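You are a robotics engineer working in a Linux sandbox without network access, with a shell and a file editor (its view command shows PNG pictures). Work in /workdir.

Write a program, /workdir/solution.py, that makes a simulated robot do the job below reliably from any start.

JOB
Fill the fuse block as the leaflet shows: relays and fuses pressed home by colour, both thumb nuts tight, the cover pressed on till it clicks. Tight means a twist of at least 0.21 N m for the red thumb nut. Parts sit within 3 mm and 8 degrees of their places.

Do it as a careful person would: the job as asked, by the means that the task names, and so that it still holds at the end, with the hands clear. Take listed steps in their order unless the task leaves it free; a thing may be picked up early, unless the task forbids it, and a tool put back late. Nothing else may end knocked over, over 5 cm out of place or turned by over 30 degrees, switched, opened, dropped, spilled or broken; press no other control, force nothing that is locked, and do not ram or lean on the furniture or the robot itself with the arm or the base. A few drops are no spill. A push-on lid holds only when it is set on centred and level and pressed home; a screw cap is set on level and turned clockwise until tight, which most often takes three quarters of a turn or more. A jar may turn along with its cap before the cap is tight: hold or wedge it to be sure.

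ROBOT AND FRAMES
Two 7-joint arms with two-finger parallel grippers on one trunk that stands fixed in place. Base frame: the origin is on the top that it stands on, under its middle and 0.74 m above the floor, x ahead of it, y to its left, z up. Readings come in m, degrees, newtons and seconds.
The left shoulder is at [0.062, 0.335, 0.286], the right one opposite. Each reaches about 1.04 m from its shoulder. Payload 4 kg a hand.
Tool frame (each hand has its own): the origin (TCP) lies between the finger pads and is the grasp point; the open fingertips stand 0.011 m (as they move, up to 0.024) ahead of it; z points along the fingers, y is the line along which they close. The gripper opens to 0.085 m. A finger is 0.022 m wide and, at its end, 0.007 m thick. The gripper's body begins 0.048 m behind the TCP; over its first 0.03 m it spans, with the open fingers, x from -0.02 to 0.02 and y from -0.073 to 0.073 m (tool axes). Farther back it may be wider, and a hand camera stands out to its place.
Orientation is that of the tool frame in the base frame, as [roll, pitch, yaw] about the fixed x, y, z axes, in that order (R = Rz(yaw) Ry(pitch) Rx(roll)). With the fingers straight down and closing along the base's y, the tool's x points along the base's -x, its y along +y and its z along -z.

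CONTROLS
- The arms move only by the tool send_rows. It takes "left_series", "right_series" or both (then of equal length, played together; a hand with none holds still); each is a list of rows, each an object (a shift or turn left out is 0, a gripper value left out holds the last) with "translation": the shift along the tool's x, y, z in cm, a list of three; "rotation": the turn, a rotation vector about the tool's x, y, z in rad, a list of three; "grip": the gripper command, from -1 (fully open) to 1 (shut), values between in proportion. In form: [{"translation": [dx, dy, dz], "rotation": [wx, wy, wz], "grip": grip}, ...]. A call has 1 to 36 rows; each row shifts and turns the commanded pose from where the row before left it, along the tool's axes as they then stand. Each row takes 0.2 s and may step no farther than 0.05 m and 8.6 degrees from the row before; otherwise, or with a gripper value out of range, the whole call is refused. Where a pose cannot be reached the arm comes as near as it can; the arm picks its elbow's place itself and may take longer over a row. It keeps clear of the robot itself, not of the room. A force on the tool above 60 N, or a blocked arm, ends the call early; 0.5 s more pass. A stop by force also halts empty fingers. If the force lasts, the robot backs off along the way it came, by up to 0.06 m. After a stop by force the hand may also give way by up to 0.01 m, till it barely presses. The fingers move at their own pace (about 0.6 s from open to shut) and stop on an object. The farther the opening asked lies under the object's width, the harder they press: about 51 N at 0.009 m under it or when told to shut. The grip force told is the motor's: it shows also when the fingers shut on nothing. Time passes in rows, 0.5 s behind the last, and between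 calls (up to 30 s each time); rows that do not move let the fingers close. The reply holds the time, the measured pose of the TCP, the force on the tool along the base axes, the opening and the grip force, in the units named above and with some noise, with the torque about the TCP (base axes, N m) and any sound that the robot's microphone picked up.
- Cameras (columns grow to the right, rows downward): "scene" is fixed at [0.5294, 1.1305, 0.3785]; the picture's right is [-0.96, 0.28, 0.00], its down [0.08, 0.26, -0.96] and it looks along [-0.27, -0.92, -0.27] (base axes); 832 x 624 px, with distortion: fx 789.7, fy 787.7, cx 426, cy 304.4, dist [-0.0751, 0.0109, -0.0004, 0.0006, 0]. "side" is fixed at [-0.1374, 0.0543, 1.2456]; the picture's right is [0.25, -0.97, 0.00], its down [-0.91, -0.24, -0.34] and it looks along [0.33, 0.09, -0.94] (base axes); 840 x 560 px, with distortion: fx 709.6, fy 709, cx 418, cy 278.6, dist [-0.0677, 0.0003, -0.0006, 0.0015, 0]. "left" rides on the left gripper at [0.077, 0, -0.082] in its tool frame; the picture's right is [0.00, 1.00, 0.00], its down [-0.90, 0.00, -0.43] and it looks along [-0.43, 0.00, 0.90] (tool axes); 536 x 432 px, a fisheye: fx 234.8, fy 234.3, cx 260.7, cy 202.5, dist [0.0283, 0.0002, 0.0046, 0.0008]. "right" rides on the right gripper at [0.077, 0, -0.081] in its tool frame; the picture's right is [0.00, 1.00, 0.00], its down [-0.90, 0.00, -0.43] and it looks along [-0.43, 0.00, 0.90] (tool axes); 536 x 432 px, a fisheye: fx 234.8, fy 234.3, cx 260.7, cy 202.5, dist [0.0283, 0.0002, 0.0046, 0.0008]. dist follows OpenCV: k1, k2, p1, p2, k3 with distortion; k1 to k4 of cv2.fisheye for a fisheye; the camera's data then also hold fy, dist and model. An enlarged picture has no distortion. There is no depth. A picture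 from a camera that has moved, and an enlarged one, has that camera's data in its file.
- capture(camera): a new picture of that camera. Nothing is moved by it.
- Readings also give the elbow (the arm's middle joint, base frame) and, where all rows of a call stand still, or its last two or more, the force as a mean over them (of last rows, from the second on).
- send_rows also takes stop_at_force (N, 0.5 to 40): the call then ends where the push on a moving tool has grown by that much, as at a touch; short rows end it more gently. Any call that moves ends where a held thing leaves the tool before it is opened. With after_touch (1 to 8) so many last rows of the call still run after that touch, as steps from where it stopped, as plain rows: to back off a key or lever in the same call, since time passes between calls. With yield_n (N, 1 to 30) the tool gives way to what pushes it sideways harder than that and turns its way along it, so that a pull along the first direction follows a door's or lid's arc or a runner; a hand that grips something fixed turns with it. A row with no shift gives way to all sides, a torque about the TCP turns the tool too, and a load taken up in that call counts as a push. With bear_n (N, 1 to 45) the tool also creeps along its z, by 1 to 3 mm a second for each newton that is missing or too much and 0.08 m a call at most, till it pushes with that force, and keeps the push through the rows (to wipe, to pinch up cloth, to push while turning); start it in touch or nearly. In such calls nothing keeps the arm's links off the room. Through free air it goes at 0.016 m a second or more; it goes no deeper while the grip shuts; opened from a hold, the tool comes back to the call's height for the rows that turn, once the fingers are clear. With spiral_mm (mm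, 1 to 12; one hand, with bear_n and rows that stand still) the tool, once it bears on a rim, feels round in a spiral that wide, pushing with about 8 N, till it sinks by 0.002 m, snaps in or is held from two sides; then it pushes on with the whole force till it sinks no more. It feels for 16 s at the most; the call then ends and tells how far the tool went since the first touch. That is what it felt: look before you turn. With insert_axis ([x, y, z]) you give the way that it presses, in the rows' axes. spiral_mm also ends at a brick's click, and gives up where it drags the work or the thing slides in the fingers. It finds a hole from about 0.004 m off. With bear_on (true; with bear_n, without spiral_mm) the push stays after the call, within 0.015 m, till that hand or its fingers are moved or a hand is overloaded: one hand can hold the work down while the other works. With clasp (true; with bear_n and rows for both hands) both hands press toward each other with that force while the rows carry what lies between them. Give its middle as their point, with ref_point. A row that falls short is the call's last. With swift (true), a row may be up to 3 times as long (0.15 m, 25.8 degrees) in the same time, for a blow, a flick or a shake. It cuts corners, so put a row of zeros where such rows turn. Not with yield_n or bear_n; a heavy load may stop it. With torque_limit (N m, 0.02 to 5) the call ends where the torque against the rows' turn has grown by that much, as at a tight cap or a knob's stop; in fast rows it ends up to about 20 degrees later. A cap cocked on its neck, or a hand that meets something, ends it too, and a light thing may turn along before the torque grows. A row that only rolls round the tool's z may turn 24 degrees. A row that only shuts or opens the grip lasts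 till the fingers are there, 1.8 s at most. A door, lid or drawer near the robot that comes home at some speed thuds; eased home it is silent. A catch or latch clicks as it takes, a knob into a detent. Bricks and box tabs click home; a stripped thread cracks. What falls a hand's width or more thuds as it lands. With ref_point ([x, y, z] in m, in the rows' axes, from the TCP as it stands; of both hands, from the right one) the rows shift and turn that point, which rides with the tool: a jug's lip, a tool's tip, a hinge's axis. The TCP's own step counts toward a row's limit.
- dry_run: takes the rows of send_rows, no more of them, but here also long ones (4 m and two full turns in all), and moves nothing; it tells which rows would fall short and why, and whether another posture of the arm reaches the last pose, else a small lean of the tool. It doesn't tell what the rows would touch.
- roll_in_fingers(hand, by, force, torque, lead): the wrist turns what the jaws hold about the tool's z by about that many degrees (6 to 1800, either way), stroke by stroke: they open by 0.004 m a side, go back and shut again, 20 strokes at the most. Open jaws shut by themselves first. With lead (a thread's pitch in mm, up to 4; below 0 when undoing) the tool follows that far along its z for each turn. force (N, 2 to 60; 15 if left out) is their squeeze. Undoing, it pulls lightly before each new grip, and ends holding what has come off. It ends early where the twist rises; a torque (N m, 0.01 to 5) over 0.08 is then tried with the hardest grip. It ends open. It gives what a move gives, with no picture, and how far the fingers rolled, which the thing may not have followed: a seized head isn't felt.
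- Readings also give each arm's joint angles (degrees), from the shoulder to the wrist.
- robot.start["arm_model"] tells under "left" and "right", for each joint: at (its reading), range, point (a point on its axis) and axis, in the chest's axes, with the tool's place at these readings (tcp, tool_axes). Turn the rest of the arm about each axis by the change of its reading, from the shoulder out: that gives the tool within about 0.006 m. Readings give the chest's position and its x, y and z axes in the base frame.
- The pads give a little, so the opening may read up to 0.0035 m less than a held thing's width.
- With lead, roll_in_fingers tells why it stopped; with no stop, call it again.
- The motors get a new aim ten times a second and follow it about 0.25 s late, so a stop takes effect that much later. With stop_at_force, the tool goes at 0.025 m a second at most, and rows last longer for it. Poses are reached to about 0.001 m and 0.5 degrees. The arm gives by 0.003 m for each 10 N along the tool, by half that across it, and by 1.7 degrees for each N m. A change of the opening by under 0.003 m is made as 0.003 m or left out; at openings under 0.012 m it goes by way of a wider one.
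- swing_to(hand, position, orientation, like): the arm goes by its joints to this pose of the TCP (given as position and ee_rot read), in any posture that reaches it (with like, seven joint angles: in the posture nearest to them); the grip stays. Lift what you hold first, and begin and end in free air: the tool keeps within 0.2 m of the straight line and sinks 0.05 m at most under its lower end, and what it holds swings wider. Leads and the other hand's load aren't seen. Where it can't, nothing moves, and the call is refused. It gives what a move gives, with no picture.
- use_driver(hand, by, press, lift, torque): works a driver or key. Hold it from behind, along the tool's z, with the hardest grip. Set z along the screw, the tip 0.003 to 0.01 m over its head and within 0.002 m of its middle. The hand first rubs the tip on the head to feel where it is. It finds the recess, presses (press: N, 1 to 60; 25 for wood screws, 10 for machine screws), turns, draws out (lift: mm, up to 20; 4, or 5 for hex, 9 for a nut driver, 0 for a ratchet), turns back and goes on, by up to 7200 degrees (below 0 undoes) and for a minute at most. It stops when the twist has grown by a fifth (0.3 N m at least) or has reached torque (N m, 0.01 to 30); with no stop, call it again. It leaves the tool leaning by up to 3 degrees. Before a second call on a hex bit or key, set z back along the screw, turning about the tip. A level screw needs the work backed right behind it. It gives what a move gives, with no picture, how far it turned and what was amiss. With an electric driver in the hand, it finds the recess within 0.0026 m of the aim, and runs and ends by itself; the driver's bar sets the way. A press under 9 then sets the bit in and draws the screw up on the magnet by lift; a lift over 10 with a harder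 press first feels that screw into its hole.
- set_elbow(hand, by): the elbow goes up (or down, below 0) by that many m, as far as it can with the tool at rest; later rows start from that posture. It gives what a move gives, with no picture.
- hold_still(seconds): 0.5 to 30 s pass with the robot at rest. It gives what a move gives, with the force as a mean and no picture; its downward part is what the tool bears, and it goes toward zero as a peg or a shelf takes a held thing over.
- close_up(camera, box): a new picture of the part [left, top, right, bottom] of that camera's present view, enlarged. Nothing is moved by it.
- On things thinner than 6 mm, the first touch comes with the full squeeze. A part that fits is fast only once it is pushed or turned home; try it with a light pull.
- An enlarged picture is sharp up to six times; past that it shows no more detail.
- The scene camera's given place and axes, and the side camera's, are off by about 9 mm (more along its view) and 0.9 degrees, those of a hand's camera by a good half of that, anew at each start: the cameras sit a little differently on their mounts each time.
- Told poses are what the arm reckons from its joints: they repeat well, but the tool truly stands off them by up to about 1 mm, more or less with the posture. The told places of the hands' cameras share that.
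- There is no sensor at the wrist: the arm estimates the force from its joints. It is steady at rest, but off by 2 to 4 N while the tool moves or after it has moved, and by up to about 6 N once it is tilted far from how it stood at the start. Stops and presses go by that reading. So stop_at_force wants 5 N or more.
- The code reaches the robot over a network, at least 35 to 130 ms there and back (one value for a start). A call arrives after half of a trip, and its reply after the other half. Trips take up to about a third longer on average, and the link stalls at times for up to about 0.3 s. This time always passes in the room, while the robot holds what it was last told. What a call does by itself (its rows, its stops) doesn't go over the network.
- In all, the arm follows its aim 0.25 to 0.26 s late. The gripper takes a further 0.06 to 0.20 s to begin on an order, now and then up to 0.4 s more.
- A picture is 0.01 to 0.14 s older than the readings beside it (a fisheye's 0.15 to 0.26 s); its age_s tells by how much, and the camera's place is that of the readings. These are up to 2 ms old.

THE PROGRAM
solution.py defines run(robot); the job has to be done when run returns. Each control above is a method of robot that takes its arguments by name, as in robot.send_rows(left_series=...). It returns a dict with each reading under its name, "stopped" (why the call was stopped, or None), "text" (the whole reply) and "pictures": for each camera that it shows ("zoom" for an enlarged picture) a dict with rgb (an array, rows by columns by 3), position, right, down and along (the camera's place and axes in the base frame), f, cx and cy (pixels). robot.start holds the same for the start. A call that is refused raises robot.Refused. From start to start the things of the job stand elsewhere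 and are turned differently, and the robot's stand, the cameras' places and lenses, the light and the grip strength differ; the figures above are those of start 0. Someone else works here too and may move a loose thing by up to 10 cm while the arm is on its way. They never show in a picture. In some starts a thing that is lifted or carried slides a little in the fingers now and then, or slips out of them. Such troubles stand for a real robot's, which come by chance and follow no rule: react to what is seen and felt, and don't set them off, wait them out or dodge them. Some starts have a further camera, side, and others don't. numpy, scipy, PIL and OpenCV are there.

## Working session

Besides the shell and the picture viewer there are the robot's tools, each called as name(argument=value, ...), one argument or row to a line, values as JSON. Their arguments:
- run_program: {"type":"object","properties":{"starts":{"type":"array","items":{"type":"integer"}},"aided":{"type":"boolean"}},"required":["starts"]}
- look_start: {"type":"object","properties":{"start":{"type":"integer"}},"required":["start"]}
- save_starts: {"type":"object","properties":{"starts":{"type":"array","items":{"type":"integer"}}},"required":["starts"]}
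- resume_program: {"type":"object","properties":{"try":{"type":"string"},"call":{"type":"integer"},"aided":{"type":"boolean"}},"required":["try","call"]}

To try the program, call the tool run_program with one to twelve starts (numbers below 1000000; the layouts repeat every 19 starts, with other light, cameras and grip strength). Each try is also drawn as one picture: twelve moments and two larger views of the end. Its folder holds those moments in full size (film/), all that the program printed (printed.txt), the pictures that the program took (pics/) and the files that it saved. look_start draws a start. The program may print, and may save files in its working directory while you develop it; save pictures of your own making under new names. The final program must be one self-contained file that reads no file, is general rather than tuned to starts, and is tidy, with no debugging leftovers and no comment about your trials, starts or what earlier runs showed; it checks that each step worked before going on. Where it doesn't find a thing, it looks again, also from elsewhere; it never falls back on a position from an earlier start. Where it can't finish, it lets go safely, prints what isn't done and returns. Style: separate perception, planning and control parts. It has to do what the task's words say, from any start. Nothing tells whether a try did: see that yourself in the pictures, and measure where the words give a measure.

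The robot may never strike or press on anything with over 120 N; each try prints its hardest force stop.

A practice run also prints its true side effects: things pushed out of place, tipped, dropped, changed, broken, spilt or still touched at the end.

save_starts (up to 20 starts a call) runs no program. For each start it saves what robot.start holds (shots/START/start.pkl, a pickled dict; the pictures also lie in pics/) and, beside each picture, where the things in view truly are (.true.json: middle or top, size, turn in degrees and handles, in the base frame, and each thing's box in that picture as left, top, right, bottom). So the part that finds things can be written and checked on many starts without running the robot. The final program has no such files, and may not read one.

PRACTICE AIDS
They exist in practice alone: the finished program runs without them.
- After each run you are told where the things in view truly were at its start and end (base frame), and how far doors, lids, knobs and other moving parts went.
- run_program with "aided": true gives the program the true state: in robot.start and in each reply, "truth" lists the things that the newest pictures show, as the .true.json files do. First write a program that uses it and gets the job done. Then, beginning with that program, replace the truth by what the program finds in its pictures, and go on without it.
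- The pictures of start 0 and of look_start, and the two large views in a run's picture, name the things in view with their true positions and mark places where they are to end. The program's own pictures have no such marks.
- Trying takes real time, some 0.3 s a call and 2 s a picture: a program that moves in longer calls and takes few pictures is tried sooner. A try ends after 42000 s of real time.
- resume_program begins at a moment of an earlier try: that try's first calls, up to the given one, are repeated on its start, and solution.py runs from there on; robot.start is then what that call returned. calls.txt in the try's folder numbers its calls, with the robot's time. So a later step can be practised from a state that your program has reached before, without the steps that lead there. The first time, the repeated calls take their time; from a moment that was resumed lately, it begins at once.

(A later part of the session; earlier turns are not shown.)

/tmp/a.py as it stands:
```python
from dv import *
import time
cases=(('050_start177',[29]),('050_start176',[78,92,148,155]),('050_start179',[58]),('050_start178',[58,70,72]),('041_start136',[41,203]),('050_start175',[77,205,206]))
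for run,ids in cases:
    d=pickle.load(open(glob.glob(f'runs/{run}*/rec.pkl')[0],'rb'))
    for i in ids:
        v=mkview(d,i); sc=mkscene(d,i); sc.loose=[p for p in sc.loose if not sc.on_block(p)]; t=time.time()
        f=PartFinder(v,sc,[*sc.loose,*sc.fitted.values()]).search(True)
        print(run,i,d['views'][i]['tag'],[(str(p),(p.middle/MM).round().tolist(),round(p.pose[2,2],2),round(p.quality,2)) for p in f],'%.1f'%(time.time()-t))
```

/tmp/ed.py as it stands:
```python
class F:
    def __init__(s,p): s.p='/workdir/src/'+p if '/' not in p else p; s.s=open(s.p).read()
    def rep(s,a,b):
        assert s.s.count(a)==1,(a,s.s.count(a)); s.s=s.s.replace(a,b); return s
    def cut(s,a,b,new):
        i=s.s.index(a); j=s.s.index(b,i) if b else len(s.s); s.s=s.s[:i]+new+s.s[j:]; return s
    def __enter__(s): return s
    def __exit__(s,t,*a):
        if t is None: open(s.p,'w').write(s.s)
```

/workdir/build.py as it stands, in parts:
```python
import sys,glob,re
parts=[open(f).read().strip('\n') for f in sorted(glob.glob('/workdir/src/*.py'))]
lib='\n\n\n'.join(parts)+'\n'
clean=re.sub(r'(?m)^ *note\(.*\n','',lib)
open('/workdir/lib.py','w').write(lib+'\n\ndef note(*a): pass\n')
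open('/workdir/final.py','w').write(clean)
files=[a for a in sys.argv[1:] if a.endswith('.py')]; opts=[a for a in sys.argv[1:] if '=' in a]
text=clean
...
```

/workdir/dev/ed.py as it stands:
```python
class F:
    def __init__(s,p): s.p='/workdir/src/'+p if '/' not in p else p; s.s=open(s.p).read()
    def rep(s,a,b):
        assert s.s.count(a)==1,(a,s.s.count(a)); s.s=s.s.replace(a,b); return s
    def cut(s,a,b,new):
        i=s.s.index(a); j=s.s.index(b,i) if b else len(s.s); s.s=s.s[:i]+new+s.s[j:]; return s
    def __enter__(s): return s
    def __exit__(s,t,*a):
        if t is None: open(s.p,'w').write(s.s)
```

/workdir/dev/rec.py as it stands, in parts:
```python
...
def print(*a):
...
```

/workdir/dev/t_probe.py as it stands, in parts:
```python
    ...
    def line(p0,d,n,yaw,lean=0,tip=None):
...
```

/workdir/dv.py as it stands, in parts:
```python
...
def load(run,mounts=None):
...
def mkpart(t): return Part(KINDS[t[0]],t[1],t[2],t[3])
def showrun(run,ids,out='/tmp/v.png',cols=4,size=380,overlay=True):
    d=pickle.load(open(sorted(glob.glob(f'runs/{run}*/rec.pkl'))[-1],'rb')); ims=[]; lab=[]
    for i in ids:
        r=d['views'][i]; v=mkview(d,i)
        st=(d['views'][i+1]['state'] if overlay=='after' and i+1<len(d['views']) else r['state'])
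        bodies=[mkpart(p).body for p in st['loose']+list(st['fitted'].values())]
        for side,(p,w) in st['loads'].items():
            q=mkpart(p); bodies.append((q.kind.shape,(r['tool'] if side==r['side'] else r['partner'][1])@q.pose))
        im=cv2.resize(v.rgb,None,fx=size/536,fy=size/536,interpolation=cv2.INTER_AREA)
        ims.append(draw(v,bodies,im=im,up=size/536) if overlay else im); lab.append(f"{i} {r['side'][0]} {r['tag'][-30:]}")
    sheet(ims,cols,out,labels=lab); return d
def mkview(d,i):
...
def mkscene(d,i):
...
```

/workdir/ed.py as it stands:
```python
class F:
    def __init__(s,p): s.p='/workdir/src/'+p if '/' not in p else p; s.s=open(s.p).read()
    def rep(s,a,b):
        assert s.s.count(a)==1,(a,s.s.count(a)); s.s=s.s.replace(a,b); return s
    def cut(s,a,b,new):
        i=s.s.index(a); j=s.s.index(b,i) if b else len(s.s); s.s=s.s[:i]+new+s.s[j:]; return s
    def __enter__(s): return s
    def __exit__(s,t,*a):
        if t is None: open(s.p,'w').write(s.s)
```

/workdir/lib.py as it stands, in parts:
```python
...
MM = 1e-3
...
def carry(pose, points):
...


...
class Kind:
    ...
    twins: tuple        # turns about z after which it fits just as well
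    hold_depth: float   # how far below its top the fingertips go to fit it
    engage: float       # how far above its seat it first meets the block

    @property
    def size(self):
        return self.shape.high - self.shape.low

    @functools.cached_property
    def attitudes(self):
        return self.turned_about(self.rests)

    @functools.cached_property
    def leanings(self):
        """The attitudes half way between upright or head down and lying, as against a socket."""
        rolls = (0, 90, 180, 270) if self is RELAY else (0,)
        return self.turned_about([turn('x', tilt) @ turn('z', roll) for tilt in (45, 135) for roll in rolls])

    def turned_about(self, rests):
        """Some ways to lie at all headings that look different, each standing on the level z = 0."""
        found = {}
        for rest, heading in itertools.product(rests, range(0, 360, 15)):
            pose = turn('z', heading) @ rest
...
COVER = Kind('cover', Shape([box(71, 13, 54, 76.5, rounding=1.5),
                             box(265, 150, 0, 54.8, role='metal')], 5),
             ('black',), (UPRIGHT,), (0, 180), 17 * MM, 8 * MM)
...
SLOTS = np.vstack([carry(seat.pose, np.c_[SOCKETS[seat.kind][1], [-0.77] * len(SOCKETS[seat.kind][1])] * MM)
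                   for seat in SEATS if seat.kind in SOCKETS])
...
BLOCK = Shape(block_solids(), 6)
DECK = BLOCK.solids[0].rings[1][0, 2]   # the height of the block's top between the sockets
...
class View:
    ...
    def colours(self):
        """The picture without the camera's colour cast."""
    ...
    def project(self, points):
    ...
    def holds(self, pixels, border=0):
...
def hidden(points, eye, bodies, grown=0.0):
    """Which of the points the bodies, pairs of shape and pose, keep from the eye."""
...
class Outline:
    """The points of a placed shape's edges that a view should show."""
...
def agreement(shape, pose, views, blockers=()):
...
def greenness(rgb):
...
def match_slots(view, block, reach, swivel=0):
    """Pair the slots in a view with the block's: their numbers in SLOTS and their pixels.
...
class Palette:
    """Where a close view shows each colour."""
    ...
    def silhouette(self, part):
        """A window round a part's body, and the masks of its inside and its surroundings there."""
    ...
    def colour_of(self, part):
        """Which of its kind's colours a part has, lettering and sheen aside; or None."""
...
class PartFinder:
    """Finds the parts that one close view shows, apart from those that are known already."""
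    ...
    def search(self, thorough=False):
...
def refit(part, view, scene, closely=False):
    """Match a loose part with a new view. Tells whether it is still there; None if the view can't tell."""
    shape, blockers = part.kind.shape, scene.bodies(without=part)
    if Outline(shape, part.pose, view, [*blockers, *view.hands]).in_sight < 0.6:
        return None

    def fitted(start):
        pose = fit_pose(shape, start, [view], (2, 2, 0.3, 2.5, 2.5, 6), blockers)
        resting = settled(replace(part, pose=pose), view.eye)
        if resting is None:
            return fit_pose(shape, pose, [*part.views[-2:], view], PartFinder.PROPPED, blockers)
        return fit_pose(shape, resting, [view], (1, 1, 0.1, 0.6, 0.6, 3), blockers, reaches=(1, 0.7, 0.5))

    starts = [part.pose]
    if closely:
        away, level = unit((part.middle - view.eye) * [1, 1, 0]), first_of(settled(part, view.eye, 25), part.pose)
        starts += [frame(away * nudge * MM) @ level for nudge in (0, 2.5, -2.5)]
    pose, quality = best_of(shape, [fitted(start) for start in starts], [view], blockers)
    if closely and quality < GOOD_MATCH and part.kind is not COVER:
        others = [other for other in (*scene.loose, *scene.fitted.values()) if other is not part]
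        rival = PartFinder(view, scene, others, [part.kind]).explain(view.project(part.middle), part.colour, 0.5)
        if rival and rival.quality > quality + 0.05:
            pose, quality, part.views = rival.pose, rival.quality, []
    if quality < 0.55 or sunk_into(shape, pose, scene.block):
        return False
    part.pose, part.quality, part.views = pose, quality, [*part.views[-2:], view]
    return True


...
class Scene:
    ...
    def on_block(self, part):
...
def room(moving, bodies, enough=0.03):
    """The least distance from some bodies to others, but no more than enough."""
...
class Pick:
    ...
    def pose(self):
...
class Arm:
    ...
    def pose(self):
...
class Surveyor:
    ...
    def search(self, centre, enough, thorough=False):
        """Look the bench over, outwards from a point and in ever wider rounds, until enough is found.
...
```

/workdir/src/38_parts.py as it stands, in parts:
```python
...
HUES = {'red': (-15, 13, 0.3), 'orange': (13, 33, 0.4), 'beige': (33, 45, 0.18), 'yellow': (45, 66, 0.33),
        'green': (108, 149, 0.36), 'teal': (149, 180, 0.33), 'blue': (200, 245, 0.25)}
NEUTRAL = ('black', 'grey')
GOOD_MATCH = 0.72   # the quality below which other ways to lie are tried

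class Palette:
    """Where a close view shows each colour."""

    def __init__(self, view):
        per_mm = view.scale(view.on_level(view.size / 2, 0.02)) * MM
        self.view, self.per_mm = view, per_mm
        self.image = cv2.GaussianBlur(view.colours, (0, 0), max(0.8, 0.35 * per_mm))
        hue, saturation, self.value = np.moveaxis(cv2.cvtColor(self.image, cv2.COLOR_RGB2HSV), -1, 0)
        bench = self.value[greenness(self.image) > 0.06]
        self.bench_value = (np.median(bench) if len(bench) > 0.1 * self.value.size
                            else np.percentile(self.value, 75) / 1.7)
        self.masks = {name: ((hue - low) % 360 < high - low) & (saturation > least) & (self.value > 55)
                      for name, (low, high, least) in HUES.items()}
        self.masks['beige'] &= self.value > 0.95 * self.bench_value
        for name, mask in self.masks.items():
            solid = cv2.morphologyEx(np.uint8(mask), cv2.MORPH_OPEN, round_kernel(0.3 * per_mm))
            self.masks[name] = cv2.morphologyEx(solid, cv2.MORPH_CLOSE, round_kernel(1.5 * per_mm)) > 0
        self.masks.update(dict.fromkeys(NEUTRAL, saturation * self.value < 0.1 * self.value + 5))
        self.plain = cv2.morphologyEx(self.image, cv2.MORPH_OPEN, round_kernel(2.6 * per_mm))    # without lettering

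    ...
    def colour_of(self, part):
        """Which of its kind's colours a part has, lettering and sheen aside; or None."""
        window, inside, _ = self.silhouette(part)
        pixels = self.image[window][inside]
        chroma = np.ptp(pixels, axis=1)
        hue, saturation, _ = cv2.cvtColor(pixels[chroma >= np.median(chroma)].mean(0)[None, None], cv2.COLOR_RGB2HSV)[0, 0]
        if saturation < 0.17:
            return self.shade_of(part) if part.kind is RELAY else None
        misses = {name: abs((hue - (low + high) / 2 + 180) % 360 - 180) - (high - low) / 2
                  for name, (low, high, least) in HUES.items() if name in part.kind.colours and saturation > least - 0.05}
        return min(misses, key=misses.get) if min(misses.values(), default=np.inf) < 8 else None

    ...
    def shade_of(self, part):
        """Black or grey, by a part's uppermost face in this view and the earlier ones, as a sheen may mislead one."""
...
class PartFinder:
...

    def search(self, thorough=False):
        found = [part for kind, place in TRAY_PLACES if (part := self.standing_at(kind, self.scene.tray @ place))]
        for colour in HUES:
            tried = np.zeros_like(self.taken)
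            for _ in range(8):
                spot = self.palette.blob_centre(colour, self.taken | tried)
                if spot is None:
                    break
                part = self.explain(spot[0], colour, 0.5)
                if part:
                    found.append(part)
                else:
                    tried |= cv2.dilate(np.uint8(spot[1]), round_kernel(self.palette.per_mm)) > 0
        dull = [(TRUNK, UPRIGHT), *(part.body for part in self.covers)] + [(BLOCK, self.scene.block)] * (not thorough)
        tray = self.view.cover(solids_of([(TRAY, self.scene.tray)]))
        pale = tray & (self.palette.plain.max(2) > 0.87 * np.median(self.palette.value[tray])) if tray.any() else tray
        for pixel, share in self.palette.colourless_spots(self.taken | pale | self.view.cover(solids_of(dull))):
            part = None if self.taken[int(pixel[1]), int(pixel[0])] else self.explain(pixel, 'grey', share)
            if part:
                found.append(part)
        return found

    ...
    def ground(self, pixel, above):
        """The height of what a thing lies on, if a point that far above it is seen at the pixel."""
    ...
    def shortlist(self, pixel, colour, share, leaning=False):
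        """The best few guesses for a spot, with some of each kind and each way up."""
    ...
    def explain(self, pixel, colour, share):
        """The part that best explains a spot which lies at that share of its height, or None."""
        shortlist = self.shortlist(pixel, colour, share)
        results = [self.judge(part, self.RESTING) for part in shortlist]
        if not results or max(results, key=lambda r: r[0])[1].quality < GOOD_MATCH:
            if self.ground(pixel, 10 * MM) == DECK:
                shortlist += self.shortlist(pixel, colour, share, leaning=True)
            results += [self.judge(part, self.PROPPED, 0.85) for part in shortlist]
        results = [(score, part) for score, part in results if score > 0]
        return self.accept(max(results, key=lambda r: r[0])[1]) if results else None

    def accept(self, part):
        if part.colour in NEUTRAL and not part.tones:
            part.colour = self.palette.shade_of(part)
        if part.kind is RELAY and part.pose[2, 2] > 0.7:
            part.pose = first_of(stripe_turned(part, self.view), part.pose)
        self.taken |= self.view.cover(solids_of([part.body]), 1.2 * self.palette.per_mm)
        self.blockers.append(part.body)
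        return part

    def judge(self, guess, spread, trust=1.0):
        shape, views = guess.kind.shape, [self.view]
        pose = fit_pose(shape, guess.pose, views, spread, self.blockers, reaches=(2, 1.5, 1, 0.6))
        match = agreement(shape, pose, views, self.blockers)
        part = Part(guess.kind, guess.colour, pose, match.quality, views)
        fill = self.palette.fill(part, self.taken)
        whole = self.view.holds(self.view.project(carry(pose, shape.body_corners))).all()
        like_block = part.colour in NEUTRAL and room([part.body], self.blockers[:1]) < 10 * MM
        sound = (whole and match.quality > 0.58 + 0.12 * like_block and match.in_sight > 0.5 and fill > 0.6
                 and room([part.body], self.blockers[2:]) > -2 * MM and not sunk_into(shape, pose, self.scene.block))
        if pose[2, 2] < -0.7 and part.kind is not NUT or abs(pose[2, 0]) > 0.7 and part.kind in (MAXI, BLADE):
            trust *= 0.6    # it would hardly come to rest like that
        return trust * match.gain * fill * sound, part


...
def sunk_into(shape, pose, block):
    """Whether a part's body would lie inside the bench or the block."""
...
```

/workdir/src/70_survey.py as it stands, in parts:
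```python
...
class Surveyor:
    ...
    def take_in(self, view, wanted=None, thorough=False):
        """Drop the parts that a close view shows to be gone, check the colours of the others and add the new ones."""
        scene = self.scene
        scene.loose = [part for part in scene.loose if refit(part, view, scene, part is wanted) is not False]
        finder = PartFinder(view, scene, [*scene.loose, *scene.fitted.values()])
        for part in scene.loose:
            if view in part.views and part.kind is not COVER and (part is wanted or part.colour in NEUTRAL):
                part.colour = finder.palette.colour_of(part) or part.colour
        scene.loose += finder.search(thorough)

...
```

```bash
cd /workdir && cat > /tmp/d.py <<'E'
from dv import *
import sys,time,random
random.seed(int(sys.argv[1])); n=0
runs=sorted(glob.glob('runs/048_start*'))[int(sys.argv[1])::2]
for run in runs:
    d=pickle.load(open(run+'/rec.pkl','rb'))
    ids=[]
    for i,r in enumerate(d['views']):
        st=r['state']
        if st['tray'] is None or not r['tag'].endswith(('search','calibrate')): continue
        v=mkview(d,i)
        if v.holds(v.project(carry(d['end']['block'],np.array([[0,-0.045,0.04]]))),30).all(): ids.append(i)
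    ids=random.sample(ids,min(3,len(ids)))
    for i in ids:
        v=mkview(d,i); sc=mkscene(d,i); sc.block=d['blocks'][d['views'][i]['side']]; t=time.time()
        f=PartFinder(v,sc,[*sc.loose,*sc.fitted.values()]).search(True); n+=1
        f=[p for p in f if sc.on_block(p)]
        if f: print(run,i,d['views'][i]['tag'],[(str(p),(p.middle/MM).round().tolist(),round(p.pose[2,2],2),round(p.quality,2)) for p in f],flush=True)
print(n,'views')
E
(timeout 560 ./py /tmp/d.py 0 > /tmp/d0.txt 2>&1 &) ; timeout 560 ./py /tmp/d.py 1; sleep 10; cat /tmp/d0.txt
```

```text
runs/048_start163 6 calibrate [('black relay', [362.0, 329.0, 65.0], np.float64(1.0), np.float64(0.79))]
runs/048_start165 6 calibrate [('grey relay', [358.0, -59.0, 64.0], np.float64(1.0), np.float64(0.84)), ('grey relay', [358.0, -18.0, 64.0], np.float64(1.0), np.float64(0.73))]
runs/048_start167 9 calibrate [('blue blade fuse', [316.0, -276.0, 44.0], np.float64(0.67), np.float64(0.65))]
runs/048_start167 11 calibrate [('black relay', [361.0, -160.0, 65.0], np.float64(0.99), np.float64(0.8)), ('grey relay', [360.0, -206.0, 56.0], np.float64(-0.98), np.float64(0.79))]
runs/048_start169 7 calibrate [('black relay', [360.0, 191.0, 63.0], np.float64(1.0), np.float64(0.83)), ('black relay', [359.0, 234.0, 61.0], np.float64(0.99), np.float64(0.81))]
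runs/048_start171 7 calibrate [('grey relay', [357.0, 94.0, 64.0], np.float64(1.0), np.float64(0.84))]
runs/048_start171 6 calibrate [('black relay', [362.0, 279.0, 62.0], np.float64(0.99), np.float64(0.82)), ('black relay', [362.0, 237.0, 64.0], np.float64(1.0), np.float64(0.81)), ('grey relay', [362.0, 195.0, 63.0], np.float64(1.0), np.float64(0.74))]
18 views
runs/048_start162 6 calibrate [('black relay', [362.0, 333.0, 60.0], np.float64(-0.98), np.float64(0.73))]
runs/048_start164 13 calibrate [('black relay', [361.0, 278.0, 60.0], np.float64(0.99), np.float64(0.75)), ('grey relay', [361.0, 234.0, 64.0], np.float64(1.0), np.float64(0.77))]
runs/048_start170 6 calibrate [('black relay', [310.0, 328.0, 64.0], np.float64(1.0), np.float64(0.82)), ('black relay', [310.0, 287.0, 62.0], np.float64(1.0), np.float64(0.82))]
runs/048_start172 13 calibrate [('grey relay', [362.0, 236.0, 64.0], np.float64(0.99), np.float64(0.8))]
18 views
```

```bash
cd /workdir && cat src/36_slots.py src/30_view.py | grep -v '^$'; grep -n "def solids_of" -A6 src/*.py
```

```text
# ======================================================================================
# Perception: the block's slots, which tell where it is and how each camera sits
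# ======================================================================================
SLOT_LEVEL = 46 * MM
def find_slots(view):
    """The pixels of small dark spots on an even ground."""
    per_mm = view.scale(view.on_level(view.size / 2, SLOT_LEVEL)) * MM
    grey = cv2.GaussianBlur(view.rgb.mean(2, dtype=np.float32), (0, 0), 0.7)
    wide, narrow = round_kernel(2.1 * per_mm), round_kernel(1.0 * per_mm)
    span = len(wide)
    darkness = 1 - grey / np.maximum(cv2.morphologyEx(grey, cv2.MORPH_CLOSE, wide), 1)
    count, labels, boxes, _ = cv2.connectedComponentsWithStats(np.uint8(darkness > 0.3))
    found = []
    for label in range(1, count):
        left, top, width, height, area = boxes[label]
        if not 3 < area / per_mm ** 2 < 45 or not view.holds(np.array([[left, top], [left + width, top + height]]), span).all():
            continue
        window = np.s_[top - span:top + height + span, left - span:left + width + span]
        spot = np.uint8(labels[window] == label)
        ground = grey[window][cv2.dilate(spot, wide) > cv2.dilate(spot, narrow)]
        if len(ground) and np.percentile(ground, 10) > 0.7 * np.median(ground) > 35:
            moments = cv2.moments(spot * (darkness[window] - 0.25))
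            found.append([moments['m10'] / moments['m00'] + left - span, moments['m01'] / moments['m00'] + top - span])
    return np.reshape(found, (-1, 2))
def match_slots(view, block, reach, swivel=0):
    """Pair the slots in a view with the block's: their numbers in SLOTS and their pixels.
    The block may be off by that reach and by that many degrees; in that case the camera's height is unsure too.
    """
    pixels = find_slots(view)
    best = np.zeros(0, int), np.zeros((0, 2))
    if not len(pixels):
        return best
    seen = carry(invert(block), np.array([view.on_level(pixels, height) for height in SLOTS[:, 2]]))[..., :2]
    centre = SLOTS.mean(0)
    for angle, zoom in itertools.product(np.arange(-swivel, swivel + 1), np.arange(0.86, 1.15, 0.02) if swivel else (1,)):
        offsets = seen - (zoom * carry(turn('z', angle), SLOTS - centre) + centre)[:, None, :2]
        slots, spots = np.nonzero(np.linalg.norm(offsets, axis=2) < reach)
        if len(slots):
            offsets = offsets[slots, spots]
            group = max(cKDTree(offsets).query_ball_point(offsets, 2 * MM), key=len)
            if len(group) > len(best[0]):
                best = slots[group], pixels[spots[group]]
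    return best
def calibrate(cameras, block):
    """For each camera its mount and the block's pose, from its views with their matched slots.
    The arms may put the block in slightly different places, but they agree on its heading.
    """
    spread = np.r_[[6 * MM] * 3, np.radians([0.7] * 3), [30 * MM] * 2]
    def poses(guess):
        return [(NOMINAL_MOUNT @ twist(motion[:6]), block @ shift(*motion[6:]) @ turn('z', 10 * guess[0]))
                for motion in guess[1:].reshape(-1, 8) * spread]
    def misfits(guess):
        errors = [guess]
        for (mount, pose), sightings in zip(poses(guess), cameras):
            for view, slots, pixels in sightings:
                view.camera, points = view.tool @ mount, carry(pose, SLOTS[slots])
                errors.append((view.project(points) - pixels).ravel() / view.scale(points.mean(0)) / (0.4 * MM))
        return np.concatenate(errors)
    guess = least_squares(misfits, np.zeros(1 + 8 * len(cameras)), loss='soft_l1').x
    return poses(guess) if np.median(np.abs(misfits(guess))) < 1.2 else None
def local_block(view, block, near, blockers):
    """The block's pose as the slots near a point give it in this view, or None. Half hidden ones don't count."""
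    slots, pixels = match_slots(view, block, 3 * MM)
    points = carry(block, SLOTS[slots])
    whole = ~hidden(points, view.eye, [*blockers, *view.hands], 4 * MM)
    points, pixels = points[whole], pixels[whole]
    if len(points) < 2:
        return None
    offsets = np.array([view.on_level(pixel, point[2]) for pixel, point in zip(pixels, points)]) - points
    sights = unit(points - view.eye)
    offsets -= sights * (offsets * sights).sum(1, keepdims=True)    # one view does not tell how far away they are
    weights = 1 / (np.linalg.norm(points - near, axis=1) + 20 * MM) ** 2
    return frame(np.average(offsets, 0, weights) * [1, 1, 0]) @ block
# ======================================================================================
# Perception: pictures
# ======================================================================================
NOMINAL_MOUNT = shift(0.077, 0, -0.0813) @ turn('z', 90) @ turn('x', -25.5)
class View:
    """A hand camera's picture, plain or enlarged, with the place it was taken from."""
    def __init__(self, picture, tool, mount, opening, gains=(1, 1, 1)):
        self.rgb, self.gains = picture['rgb'], gains
        self.focal = np.array([picture['f'], picture.get('fy', picture['f'])])
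        self.centre = np.array([picture['cx'], picture['cy']])
        self.fisheye = picture['dist'] if picture.get('model') == 'fisheye' else None
        self.size = np.array(self.rgb.shape[1::-1])
        self.tool, self.camera = tool, tool @ mount
        self.hands = [(hand_shape(opening), tool)]
        self.edge_maps = {}
    @property
    def eye(self):
        return self.camera[:3, 3]
    @property
    def colours(self):
        """The picture without the camera's colour cast."""
        return self.rgb * np.float32(self.gains)
    def project(self, points):
        local = (np.asarray(points) - self.eye) @ self.camera[:3, :3]
        if self.fisheye is None:
            return local[..., :2] / np.maximum(local[..., 2:], 1e-6) * self.focal + self.centre
        radius = np.maximum(np.linalg.norm(local[..., :2], axis=-1, keepdims=True), 1e-9)
        angle = np.arctan2(radius, local[..., 2:])
        bent = angle * np.polyval([*self.fisheye[::-1], 1], angle ** 2)
        return local[..., :2] / radius * bent * self.focal + self.centre
    def on_level(self, pixels, height):
        """Where the rays through these pixels of an enlarged picture meet a level plane."""
        flat = (np.asarray(pixels) - self.centre) / self.focal
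        rays = np.concatenate([flat, np.ones_like(flat[..., :1])], -1) @ self.camera[:3, :3].T
        return self.eye + rays * (height - self.eye[2]) / rays[..., 2:]
    def scale(self, point):
        """Pixels per metre at a point."""
        return self.focal[0] / ((point - self.eye) @ self.camera[:3, 2])
    def holds(self, pixels, border=0):
        return np.all((pixels >= border) & (pixels <= self.size - 1 - border), axis=-1)
    def cover(self, point_sets, grown=0):
        """A mask of the pixels inside the outline of any of the convex sets of points."""
        mask = np.zeros(self.rgb.shape[:2], np.uint8)
        for points in point_sets:
            ahead = points[(points - self.eye) @ self.camera[:3, 2] > 0.02]
            if len(ahead) > 2:
                cv2.fillConvexPoly(mask, cv2.convexHull(np.int32(self.project(ahead).round())), 1)
        if grown:
            mask = (cv2.dilate if grown > 0 else cv2.erode)(mask, round_kernel(abs(grown)))
        return mask > 0
    def edge_map(self, blur=0):
        """The colour gradients' tensor (xx, xy, yy), relative to the brightness around."""
        if blur not in self.edge_maps:
            if blur:
                self.edge_maps[blur] = cv2.GaussianBlur(self.edge_map(), (0, 0), blur)
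            else:
                image = cv2.GaussianBlur(self.rgb.astype(np.float32), (0, 0), 0.8)
                level = cv2.blur(image.mean(2), (15, 15))[..., None] + 25
                x, y = (cv2.Sobel(image, -1, *order) / (8 * level) for order in ((1, 0), (0, 1)))
                self.edge_maps[0] = np.dstack([(x * x).sum(2), (x * y).sum(2), (y * y).sum(2)])
        return self.edge_maps[blur]
def round_kernel(radius):
    return cv2.getStructuringElement(cv2.MORPH_ELLIPSE, (2 * max(1, round(radius)) + 1,) * 2)
def solids_of(bodies, role=None):
    return [carry(pose, np.vstack(solid.rings)) for shape, pose in bodies
            for solid in shape.solids if role in (None, solid.role)]
def pick_pixels(image, pixels):
    """The image's values at these (column, row) positions."""
    pixels = np.asarray(pixels, np.float32)
    flat = pixels.reshape(-1, 2)
    rows = -(-len(flat) // 1024)
    grid = np.resize(flat, (rows, min(len(flat), 1024), 2))
    values = cv2.remap(image, grid, None, cv2.INTER_LINEAR, borderMode=cv2.BORDER_REPLICATE)
    return values.reshape(-1, *image.shape[2:])[:len(flat)].reshape(pixels.shape[:-1] + image.shape[2:])
src/30_view.py:80:def solids_of(bodies, role=None):
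src/30_view.py-81-    return [carry(pose, np.vstack(solid.rings)) for shape, pose in bodies
src/30_view.py-82-            for solid in shape.solids if role in (None, solid.role)]
src/30_view.py-83-
src/30_view.py-84-
src/30_view.py-85-def pick_pixels(image, pixels):
src/30_view.py-86-    """The image's values at these (column, row) positions."""
```

```bash
cd /workdir && ./py - <<'E'
from ed import F
with F('38_parts.py') as f:
    f.rep('''    def search(self, thorough=False):
''','''    @functools.cached_property
    def open_slots(self):
        """The places of the block's slots that are to be seen, so that no part lies in front of them."""
        return carry(self.scene.block, SLOTS[match_slots(self.view, self.scene.block, 3 * MM)[0]])

    def search(self, thorough=False):
''')
    f.rep('''                 and room([part.body], self.blockers[2:]) > -2 * MM and not sunk_into(shape, pose, self.scene.block))
''','''                 and room([part.body], self.blockers[2:]) > -2 * MM and not sunk_into(shape, pose, self.scene.block)
                 and hidden(self.open_slots, self.view.eye, [part.body]).sum() < 2)
''')
E
python build.py; (timeout 560 ./py /tmp/d.py 0 > /tmp/d0.txt 2>&1 &) ; timeout 560 ./py /tmp/d.py 1; sleep 10; cat /tmp/d0.txt
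```

```text
2756 lines
runs/048_start167 9 calibrate [('blue blade fuse', [316.0, -276.0, 44.0], np.float64(0.67), np.float64(0.65))]
18 views
18 views
```

```bash
cd /workdir && ./py - <<'E'
from ed import F
with F('38_parts.py') as f:
    f.rep('''            if self.ground(pixel, 10 * MM) == DECK:
                shortlist += self.shortlist(pixel, colour, share, leaning=True)
            results += [self.judge(part, self.PROPPED, 0.85) for part in shortlist]
''','''            results += [self.judge(part, self.PROPPED, 0.85) for part in shortlist]
            if self.ground(pixel, 10 * MM) == DECK:
                leaning = [self.judge(part, self.PROPPED, 0.85) for part in self.shortlist(pixel, colour, share, leaning=True)]
                results += [(score, part) for score, part in leaning if part.quality > GOOD_MATCH]
''')
E
python build.py; sed -i 's/048_start/050_start/; s/min(3,/min(5,/; s/if sc.on_block(p)\]/if sc.on_block(p) and min(np.linalg.norm(p.middle-t["centre"]) for t in (T["things"] if isinstance(T:=d["views"][i]["truth"],dict) else T) if "centre" in t)>0.012]/; s/(T\["things"\] if isinstance(T:=d\["views"\]\[i\]\["truth"\],dict) else T)/TT/; s/^        f=PartFinder/        TT=d["views"][i]["truth"]; TT=TT["things"] if isinstance(TT,dict) else TT\n        f=PartFinder/' /tmp/d.py; (timeout 570 ./py /tmp/a.py > /tmp/d0.txt 2>&1; timeout 300 ./py /tmp/d.py 0 >> /tmp/d0.txt 2>&1 ) & timeout 560 ./py /tmp/d.py 1; wait; cat /tmp/d0.txt
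```

```text
2757 lines
20 views
050_start177 29 search [] 16.8
050_start176 78 search [('grey relay', [320.0, 165.0, 48.0], np.float64(-0.0), np.float64(0.84))] 13.6
050_start176 92 search [] 15.3
050_start176 148 search [('grey relay', [319.0, 165.0, 48.0], np.float64(0.01), np.float64(0.88))] 17.6
050_start176 155 search [('grey relay', [320.0, 165.0, 48.0], np.float64(-0.01), np.float64(0.86))] 12.1
050_start179 58 search [('black relay', [324.0, 168.0, 46.0], np.float64(-1.0), np.float64(0.7))] 19.9
050_start178 58 search [('orange maxi fuse', [288.0, 323.0, 50.0], np.float64(0.64), np.float64(0.85))] 15.3
050_start178 70 approach [('orange maxi fuse', [289.0, 322.0, 49.0], np.float64(0.63), np.float64(0.9))] 11.8
050_start178 72 search [('orange maxi fuse', [288.0, 322.0, 50.0], np.float64(0.63), np.float64(0.89))] 15.5
041_start136 41 search [('grey relay', [320.0, 304.0, 52.0], np.float64(-0.69), np.float64(0.74))] 23.2
041_start136 203 approach [('green maxi fuse', [333.0, 267.0, 38.0], np.float64(0.03), np.float64(0.94))] 21.3
050_start175 77 search [('black relay', [313.0, 191.0, 45.0], np.float64(-0.01), np.float64(0.73))] 22.5
050_start175 205 search [('green maxi fuse', [285.0, 209.0, 38.0], np.float64(0.0), np.float64(0.64))] 25.3
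050_start175 206 approach [('green maxi fuse', [286.0, 209.0, 38.0], np.float64(0.0), np.float64(0.68))] 14.5
```

```bash
cd /workdir && ./lg 050_start181 150 'press |snapshot|no place|held|lowered|line_up|look_at|measure_load' | awk -F'[# ]' '$2>500 && $2<810' | cut -c1-150 | grep -v "send_rows\|felt"; echo; ./lg 041_start134 150 'press |snapshot|no place|held|lowered|line_up|look_at|measure_load' | awk -F'[# ]' '$2>660 && $2<1000' | cut -c1-150 | grep -v "send_rows\|felt"
```

```text
#514 t941 v105 shut right w 5.2 for 5.1
#535 t976 v107 pick_for == blue blade fuse (15 A): right fit at [ 0.287 -0.099  0.024] q0.87 up 1.00 lean 0 gripcost 0.3 
#544 t992 v109 shut right w 5.2 for 5.1
#562 t1019 v111 pick_for == beige blade fuse (5 A): right drag at [ 0.106 -0.049  0.003] q0.82 up -0.00 lean 20 gripcost 3.3 cpu 22.9
#572 t1077 v113 pick_for == beige blade fuse (5 A): right move at [0.146 0.018 0.003] q0.93 up 0.00 lean 0 gripcost 1.9 cpu 18.8
#581 t1108 v115 shut right w 19.2 for 19.2
#582 t1110 v115 resting_place [0.18  0.01  0.003] cpu 2.0
#588 t1128 v116 PRINT beige blade fuse (5 A): the part has been lost from sight
#725 t1399 v161 PRINT beige blade fuse (5 A): no such part is to be seen
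#725 t1399 v161 pick_for == yellow blade fuse (20 A): left pass at [0.18  0.01  0.003] q0.78 up -0.00 lean 0 gripcost 4.2 
#730 t1412 v162 PRINT yellow blade fuse (20 A): the part is not where it seemed to be
#733 t1417 v163 pick_for == yellow blade fuse (20 A): right pass at [0.141 0.21  0.003] q0.80 up 0.00 lean 0 gripcost 4.2 
#744 t1438 v165 shut right w 18.5 for 18.2
#758 t1463 v169 shut left w 5.2 for 5.1
#779 t1493 v171 pick_for == blue blade fuse (15 A): right pass at [0.173 0.097 0.003] q0.78 up -0.00 lean 0 gripcost 4.2 cpu 2.2
#789 t1517 v173 shut right w 18.5 for 18.2
#802 t1545 v177 shut left w 5.2 for 5.1
#807 t1558 v177 DROP blue blade fuse (15 A) [0.295 0.224 0.094]

#669 t1573 v139 pick_for == beige blade fuse (5 A): left pass at [ 0.084 -0.126  0.003] q0.94 up 0.00 lean 0 gripcost 4.2 
#674 t1581 v140 PRINT beige blade fuse (5 A): the part is not where it seemed to be
#793 t1768 v178 PRINT beige blade fuse (5 A): no such part is to be seen
#793 t1768 v178 pick_for == yellow blade fuse (20 A): left pass at [ 0.084 -0.127  0.003] q0.92 up -0.00 lean 0 gripcost 4.2 
#798 t1788 v179 PRINT yellow blade fuse (20 A): the part is not where it seemed to be
#801 t1792 v180 pick_for == yellow blade fuse (20 A): right pass at [0.136 0.136 0.003] q0.85 up 0.00 lean 0 gripcost 4.2 
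#812 t1815 v182 shut right w 18.2 for 18.2
#825 t1838 v186 shut left w 5.1 for 5.1
#846 t1868 v188 pick_for == blue blade fuse (15 A): right pass at [0.192 0.123 0.003] q0.91 up 0.00 lean 0 gripcost 4.2 cpu 2.1
#856 t1888 v190 shut right w 18.2 for 18.2
#869 t1912 v194 shut left w 5.1 for 5.1
#890 t1942 v196 pick_for == green blade fuse (30 A): right move at [0.354 0.093 0.003] q0.79 up -0.00 lean 0 gripcost 1.4 cpu 2.3
#900 t1961 v198 shut right w 19.2 for 19.2
#901 t1964 v198 resting_place [0.21  0.04  0.003] cpu 2.1
#907 t1977 v199 pick_for == green blade fuse (30 A): left pass at [0.21  0.04  0.003] q0.94 up 0.00 lean 0 gripcost 4.2 cpu 2.1
#919 t2001 v201 shut left w 18.2 for 18.2
#932 t2028 v205 shut right w 5.1 for 5.1
#952 t2060 v207 pick_for == beige blade fuse (5 A): left pass at [ 0.084 -0.126  0.003] q0.95 up -0.00 lean 0 gripcost 4.2 
#964 t2083 v209 shut left w 18.2 for 18.2
#977 t2106 v213 shut right w 5.1 for 5.1
```

```bash
cd /workdir && cat > dev/colours.py <<'E'
from dv import *
import sys
rows=[]
runs=sorted(r for p in ('037','038','041','048','050') for r in glob.glob(f'runs/{p}_start*'))[int(sys.argv[1])::2]
for run in runs:
    try: d=pickle.load(open(run+'/rec.pkl','rb'))
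    except Exception as e: print(run,e); continue
    V=d['views']
    for i,r in enumerate(V[:-1]):
        if r['tag'] in('wide',) or not r['tag'].endswith(('search','approach','check_tray','set_down','take_up','locate')) or not r['truth']: continue
        T=r['truth']; T=T['things'] if isinstance(T,dict) else T; T=[t for t in T if 'centre' in t]
        parts=[mkpart(p) for p in V[i+1]['state']['loose']+ (r['state']['loose'] if r['tag'].endswith('take_up') else []) if p[0] in('blade fuse','maxi fuse')]
        if not parts or not T: continue
        v=mkview(d,i); P=None; done=set()
        for p in parts:
            if not v.holds(v.project(carry(p.pose,p.kind.shape.body_corners)),5).all(): continue
            t=min(T,key=lambda t:np.linalg.norm(p.middle-t['centre']))
            if np.linalg.norm(p.middle-t['centre'])>0.009 or p.kind.name not in t['name'] or tuple(t['centre']) in done: continue
            if Outline(p.kind.shape,p.pose,v,[*v.hands]).in_sight<0.6 or agreement(p.kind.shape,p.pose,[v],v.hands).quality<0.5: continue
            done.add(tuple(t['centre']))
            P=P or Palette(v); w,inside,_=P.silhouette(p); px=P.image[w][inside]
            if len(px)<5: continue
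            ch=np.ptp(px,axis=1); rgb=px[ch>=np.median(ch)].mean(0)
            rows.append(dict(run=run[5:],i=i,side=r['side'],tag=r['tag'].split('/')[-1],true=t['name'],said=P.colour_of(p),state=p.colour,rgb=rgb,raw=rgb/np.float32(v.gains),up=p.pose[2,2],bench=P.bench_value,gains=v.gains,
               benchrgb=np.median(P.image[greenness(P.image)>0.06],0) if (greenness(P.image)>0.06).any() else np.zeros(3)))
    del d,V
pickle.dump(rows,open(f'/tmp/col{sys.argv[1]}.pkl','wb')); print(len(rows))
E
(timeout 570 ./py dev/colours.py 0 &) ; timeout 570 ./py dev/colours.py 1; sleep 20; ls -la /tmp/col*.pkl; grep -n "def white_balance" -A14 src/*.py | cut -d- -f3-
```

```text
2353
2475
-rw-r--r-- 1 agent agent 575601 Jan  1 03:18 /tmp/col0.pkl
-rw-r--r-- 1 agent agent 604425 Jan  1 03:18 /tmp/col1.pkl
src/34_overview.py:9:def white_balance(views):
    """The gains that make the large white things in a camera's wide views a pale cream."""
    pixels = np.vstack([view.rgb[:view.size[1] // 2].reshape(-1, 3) for view in views])
    pixels = pixels[pixels.max(1) < 252]
    white = np.median(pixels[pixels.min(1) >= np.percentile(pixels.min(1), 95)], 0)
    gains = np.array([1.0, 0.985, 0.94]) / white
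    return gains / gains.mean()


class Overhead:
    """Wide views laid flat onto one level, as a map: rows along x, columns along y."""
    STEP = 2.5 * MM
    CORNER = np.array([-0.15, -1.1])

    def __init__(self, views, height, known=()):
```

```bash
cd /workdir && cat > /tmp/e.py <<'E'
from dv import *
from collections import Counter
R=sum((pickle.load(open(f'/tmp/col{k}.pkl','rb')) for k in (0,1)),[])
print(Counter((r['true'],r['said']) for r in R if r['said']!=r['true'].split()[0]))
for r in R: r['h'],r['s'],r['v']=cv2.cvtColor(np.float32(r['rgb'])[None,None],cv2.COLOR_RGB2HSV)[0,0]
for name in sorted({r['true'] for r in R}):
    a=np.array([((r['h']+30)%360-30,r['s'],r['v']) for r in R if r['true']==name])
    print(name,len(a),'hue',np.percentile(a[:,0],[0,1,10,50,90,99,100]).round(0),'sat',np.percentile(a[:,1],[0,1,10,50,90,99,100]).round(2))
im=np.full((600,1000,3),255,np.uint8)
for r in R:
    c={'beige blade fuse':(150,90,40),'yellow blade fuse':(0,160,0),'orange maxi fuse':(255,0,0)}.get(r['true'])
    if c: cv2.circle(im,(int((r['h']-15)*20),int(600-r['s']*600)),2 if r['up']<0.8 else 3,c,-1 if r['up']<0.8 else 1)
for h in range(15,66,5): cv2.putText(im,str(h),((h-15)*20,595),0,0.4,(0,0,0)); cv2.line(im,((h-15)*20,0),((h-15)*20,580),(220,220,220))
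for s in range(1,10): cv2.putText(im,'.%d'%s,(0,600-s*60),0,0.4,(0,0,0))
cv2.imwrite('/tmp/v.png',im[...,::-1])
E
./py /tmp/e.py
```

```text
Counter({('beige blade fuse', None): 7, ('beige blade fuse', 'yellow'): 6, ('blue blade fuse', None): 6, ('yellow blade fuse', 'beige'): 2, ('green blade fuse', None): 2, ('green maxi fuse', None): 1})
beige blade fuse 520 hue [ 9. 34. 37. 39. 42. 51. 61.] sat [0.05 0.18 0.27 0.33 0.4  0.46 0.48]
blue blade fuse 997 hue [211. 214. 219. 221. 223. 224. 319.] sat [0.36 0.42 0.5  0.61 0.72 0.77 0.8 ]
blue maxi fuse 345 hue [217. 218. 220. 221. 223. 223. 224.] sat [0.42 0.47 0.53 0.63 0.73 0.79 0.8 ]
green blade fuse 585 hue [ 74. 126. 130. 134. 137. 139. 142.] sat [0.33 0.37 0.43 0.51 0.65 0.74 0.77]
green maxi fuse 586 hue [ 87. 129. 132. 135. 137. 140. 141.] sat [0.32 0.36 0.42 0.51 0.66 0.71 0.78]
orange maxi fuse 384 hue [20. 20. 22. 24. 27. 32. 38.] sat [0.4  0.5  0.57 0.69 0.8  0.86 0.87]
red blade fuse 513 hue [-1.  0.  2.  3.  4.  6. 14.] sat [0.45 0.49 0.55 0.63 0.75 0.81 0.82]
red maxi fuse 488 hue [-1. -0.  1.  3.  4.  5. 11.] sat [0.45 0.49 0.55 0.64 0.74 0.79 0.81]
yellow blade fuse 410 hue [38. 47. 49. 51. 56. 62. 64.] sat [0.33 0.41 0.54 0.7  0.82 0.88 0.9 ]
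```

View /tmp/v.png

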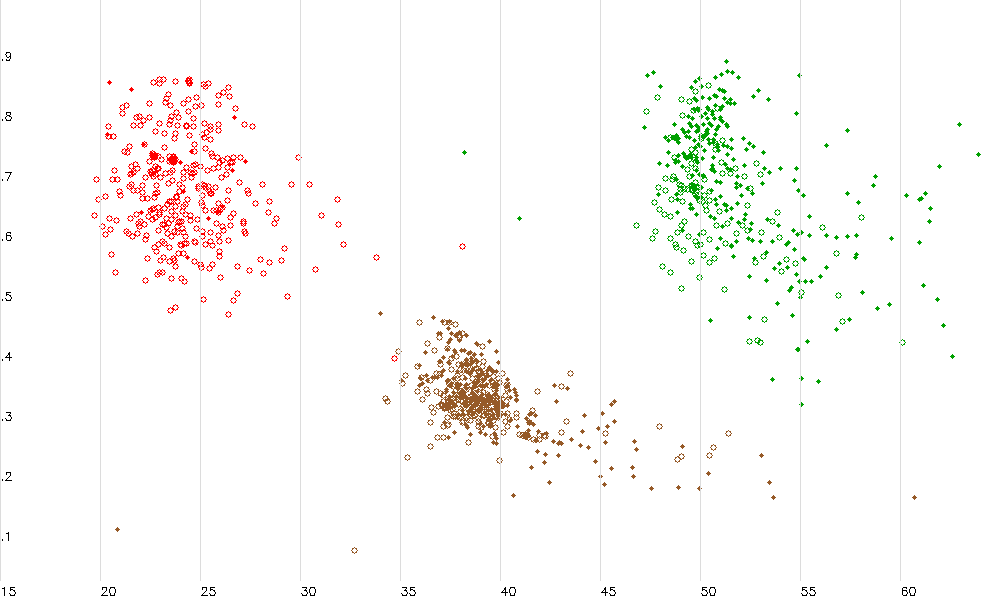

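```bash
cd /workdir && ./py - <<'E'
from ed import F
with F('38_parts.py') as f:
    f.rep('''class Palette:
''','''def hsv_of(colours):
    """Hue, saturation and value. Glare gives beige the hue of yellow, so these two are told apart by saturation as well."""
    hue, saturation, value = np.moveaxis(cv2.cvtColor(colours, cv2.COLOR_RGB2HSV), -1, 0)
    sandy = np.where(hue + 60 * saturation > 72, np.mean(HUES['yellow'][:2]), np.mean(HUES['beige'][:2]))
    return np.where((hue > 36) & (hue < HUES['yellow'][1]), sandy, hue), saturation, value


class Palette:
''')
    f.rep('''        hue, saturation, self.value = np.moveaxis(cv2.cvtColor(self.image, cv2.COLOR_RGB2HSV), -1, 0)
''','''        hue, saturation, self.value = hsv_of(self.image)
''')
    f.rep('''        hue, saturation, _ = cv2.cvtColor(pixels[chroma >= np.median(chroma)].mean(0)[None, None], cv2.COLOR_RGB2HSV)[0, 0]
''','''        hue, saturation, _ = np.ravel(hsv_of(pixels[chroma >= np.median(chroma)].mean(0)[None, None]))
''')
    f.rep('''        if part.colour in NEUTRAL and not part.tones:
            part.colour = self.palette.shade_of(part)
''','''        if part.colour not in NEUTRAL:
            part.colour = self.palette.colour_of(part) or part.colour
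        elif not part.tones:
            part.colour = self.palette.shade_of(part)
''')
E
python build.py; (timeout 570 ./py dev/colours.py 0 &) ; timeout 570 ./py dev/colours.py 1; sleep 25; ./py /tmp/e.py | head -1;  ./py - <<'E'
from dv import *
R=sum((pickle.load(open(f'/tmp/col{k}.pkl','rb')) for k in (0,1)),[])
for r in R:
    if r['true'][:5] in('beige','yello') and (r['said']!=r['true'].split()[0] or r['state']!=r['true'].split()[0]): print(r['run'],r['i'],r['tag'],r['true'][:6],r['said'],r['state'],r['rgb'].round())
E
```

```text
2766 lines
2353
2475
Counter({('blue blade fuse', None): 6, ('beige blade fuse', None): 3, ('green blade fuse', None): 2, ('orange maxi fuse', None): 1, ('green maxi fuse', None): 1})
050_start181 115 set_down beige  beige yellow [231. 213. 154.]
050_start181 117 search beige  beige yellow [242. 211. 156.]
050_start181 118 search beige  beige yellow [237. 215. 164.]
050_start181 129 search beige  beige yellow [242. 219. 162.]
050_start181 130 search beige  beige yellow [201. 168. 112.]
050_start181 131 search beige  beige yellow [212. 180. 128.]
050_start181 132 search beige  beige yellow [238. 220. 179.]
038_start123 127 take_up beige  None beige [153. 147. 146.]
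041_start134 139 approach beige  beige yellow [242. 225. 170.]
041_start134 141 search beige  beige yellow [232. 215. 171.]
041_start134 148 search beige  beige yellow [247. 229. 178.]
041_start134 150 search beige  beige yellow [234. 222. 183.]
041_start134 151 search beige  beige yellow [236. 210. 160.]
050_start174 115 take_up beige  None beige [102.  94.  90.]
050_start176 289 approach yellow yellow beige [225. 164.  57.]
050_start176 291 search yellow yellow beige [190. 164.  51.]
050_start176 302 search yellow yellow beige [240. 218.  99.]
050_start176 367 search yellow yellow beige [206. 191. 110.]
050_start180 142 take_up beige  None beige [145. 139. 133.]
```

```bash
cd /workdir && ./py - <<'E'
from ed import F
with F('70_survey.py') as f:
    f.rep(" and part.kind is not COVER and (part is wanted or part.colour in NEUTRAL):"," and part.kind is not COVER:")
E
cat > /tmp/f.py <<'E'
from dv import *
import sys
from collections import Counter
C=Counter()
runs=sorted(r for p in ('048','050') for r in glob.glob(f'runs/{p}_start*'))[int(sys.argv[1])::2]
for run in runs:
    d=pickle.load(open(run+'/rec.pkl','rb')); V=d['views']
    for i,r in enumerate(V[:-1]):
        if not r['tag'].endswith(('search','approach','check_tray','set_down','locate')): continue
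        parts=[mkpart(p) for p in V[i+1]['state']['loose'] if p[0] in('thumb nut','main fuse') or p[:2]==('relay','green')]
        v=mkview(d,i); P=None; sc=mkscene(d,i)
        for p in parts:
            if Outline(p.kind.shape,p.pose,v,[*v.hands,(BLOCK,sc.block)]).in_sight<0.6 or agreement(p.kind.shape,p.pose,[v],v.hands).quality<0.5: continue
            P=P or Palette(v); c=P.colour_of(p); C[p.kind.name,p.colour,c]+=1
print(C)
E
python build.py; ./py /tmp/f.py 0 & ./py /tmp/f.py 1; wait
```

```text
2766 lines
Counter({('thumb nut', 'red', 'red'): 185, ('relay', 'green', 'green'): 64, ('main fuse', 'teal', 'teal'): 29})
Counter({('thumb nut', 'red', 'red'): 229, ('relay', 'green', 'green'): 70, ('main fuse', 'teal', 'teal'): 28})
```

```bash
cd /workdir
cp -r src bak/src_051; python build.py dev/rec.py setbacks=25 tmax=4500
```

```text
2766 lines
```

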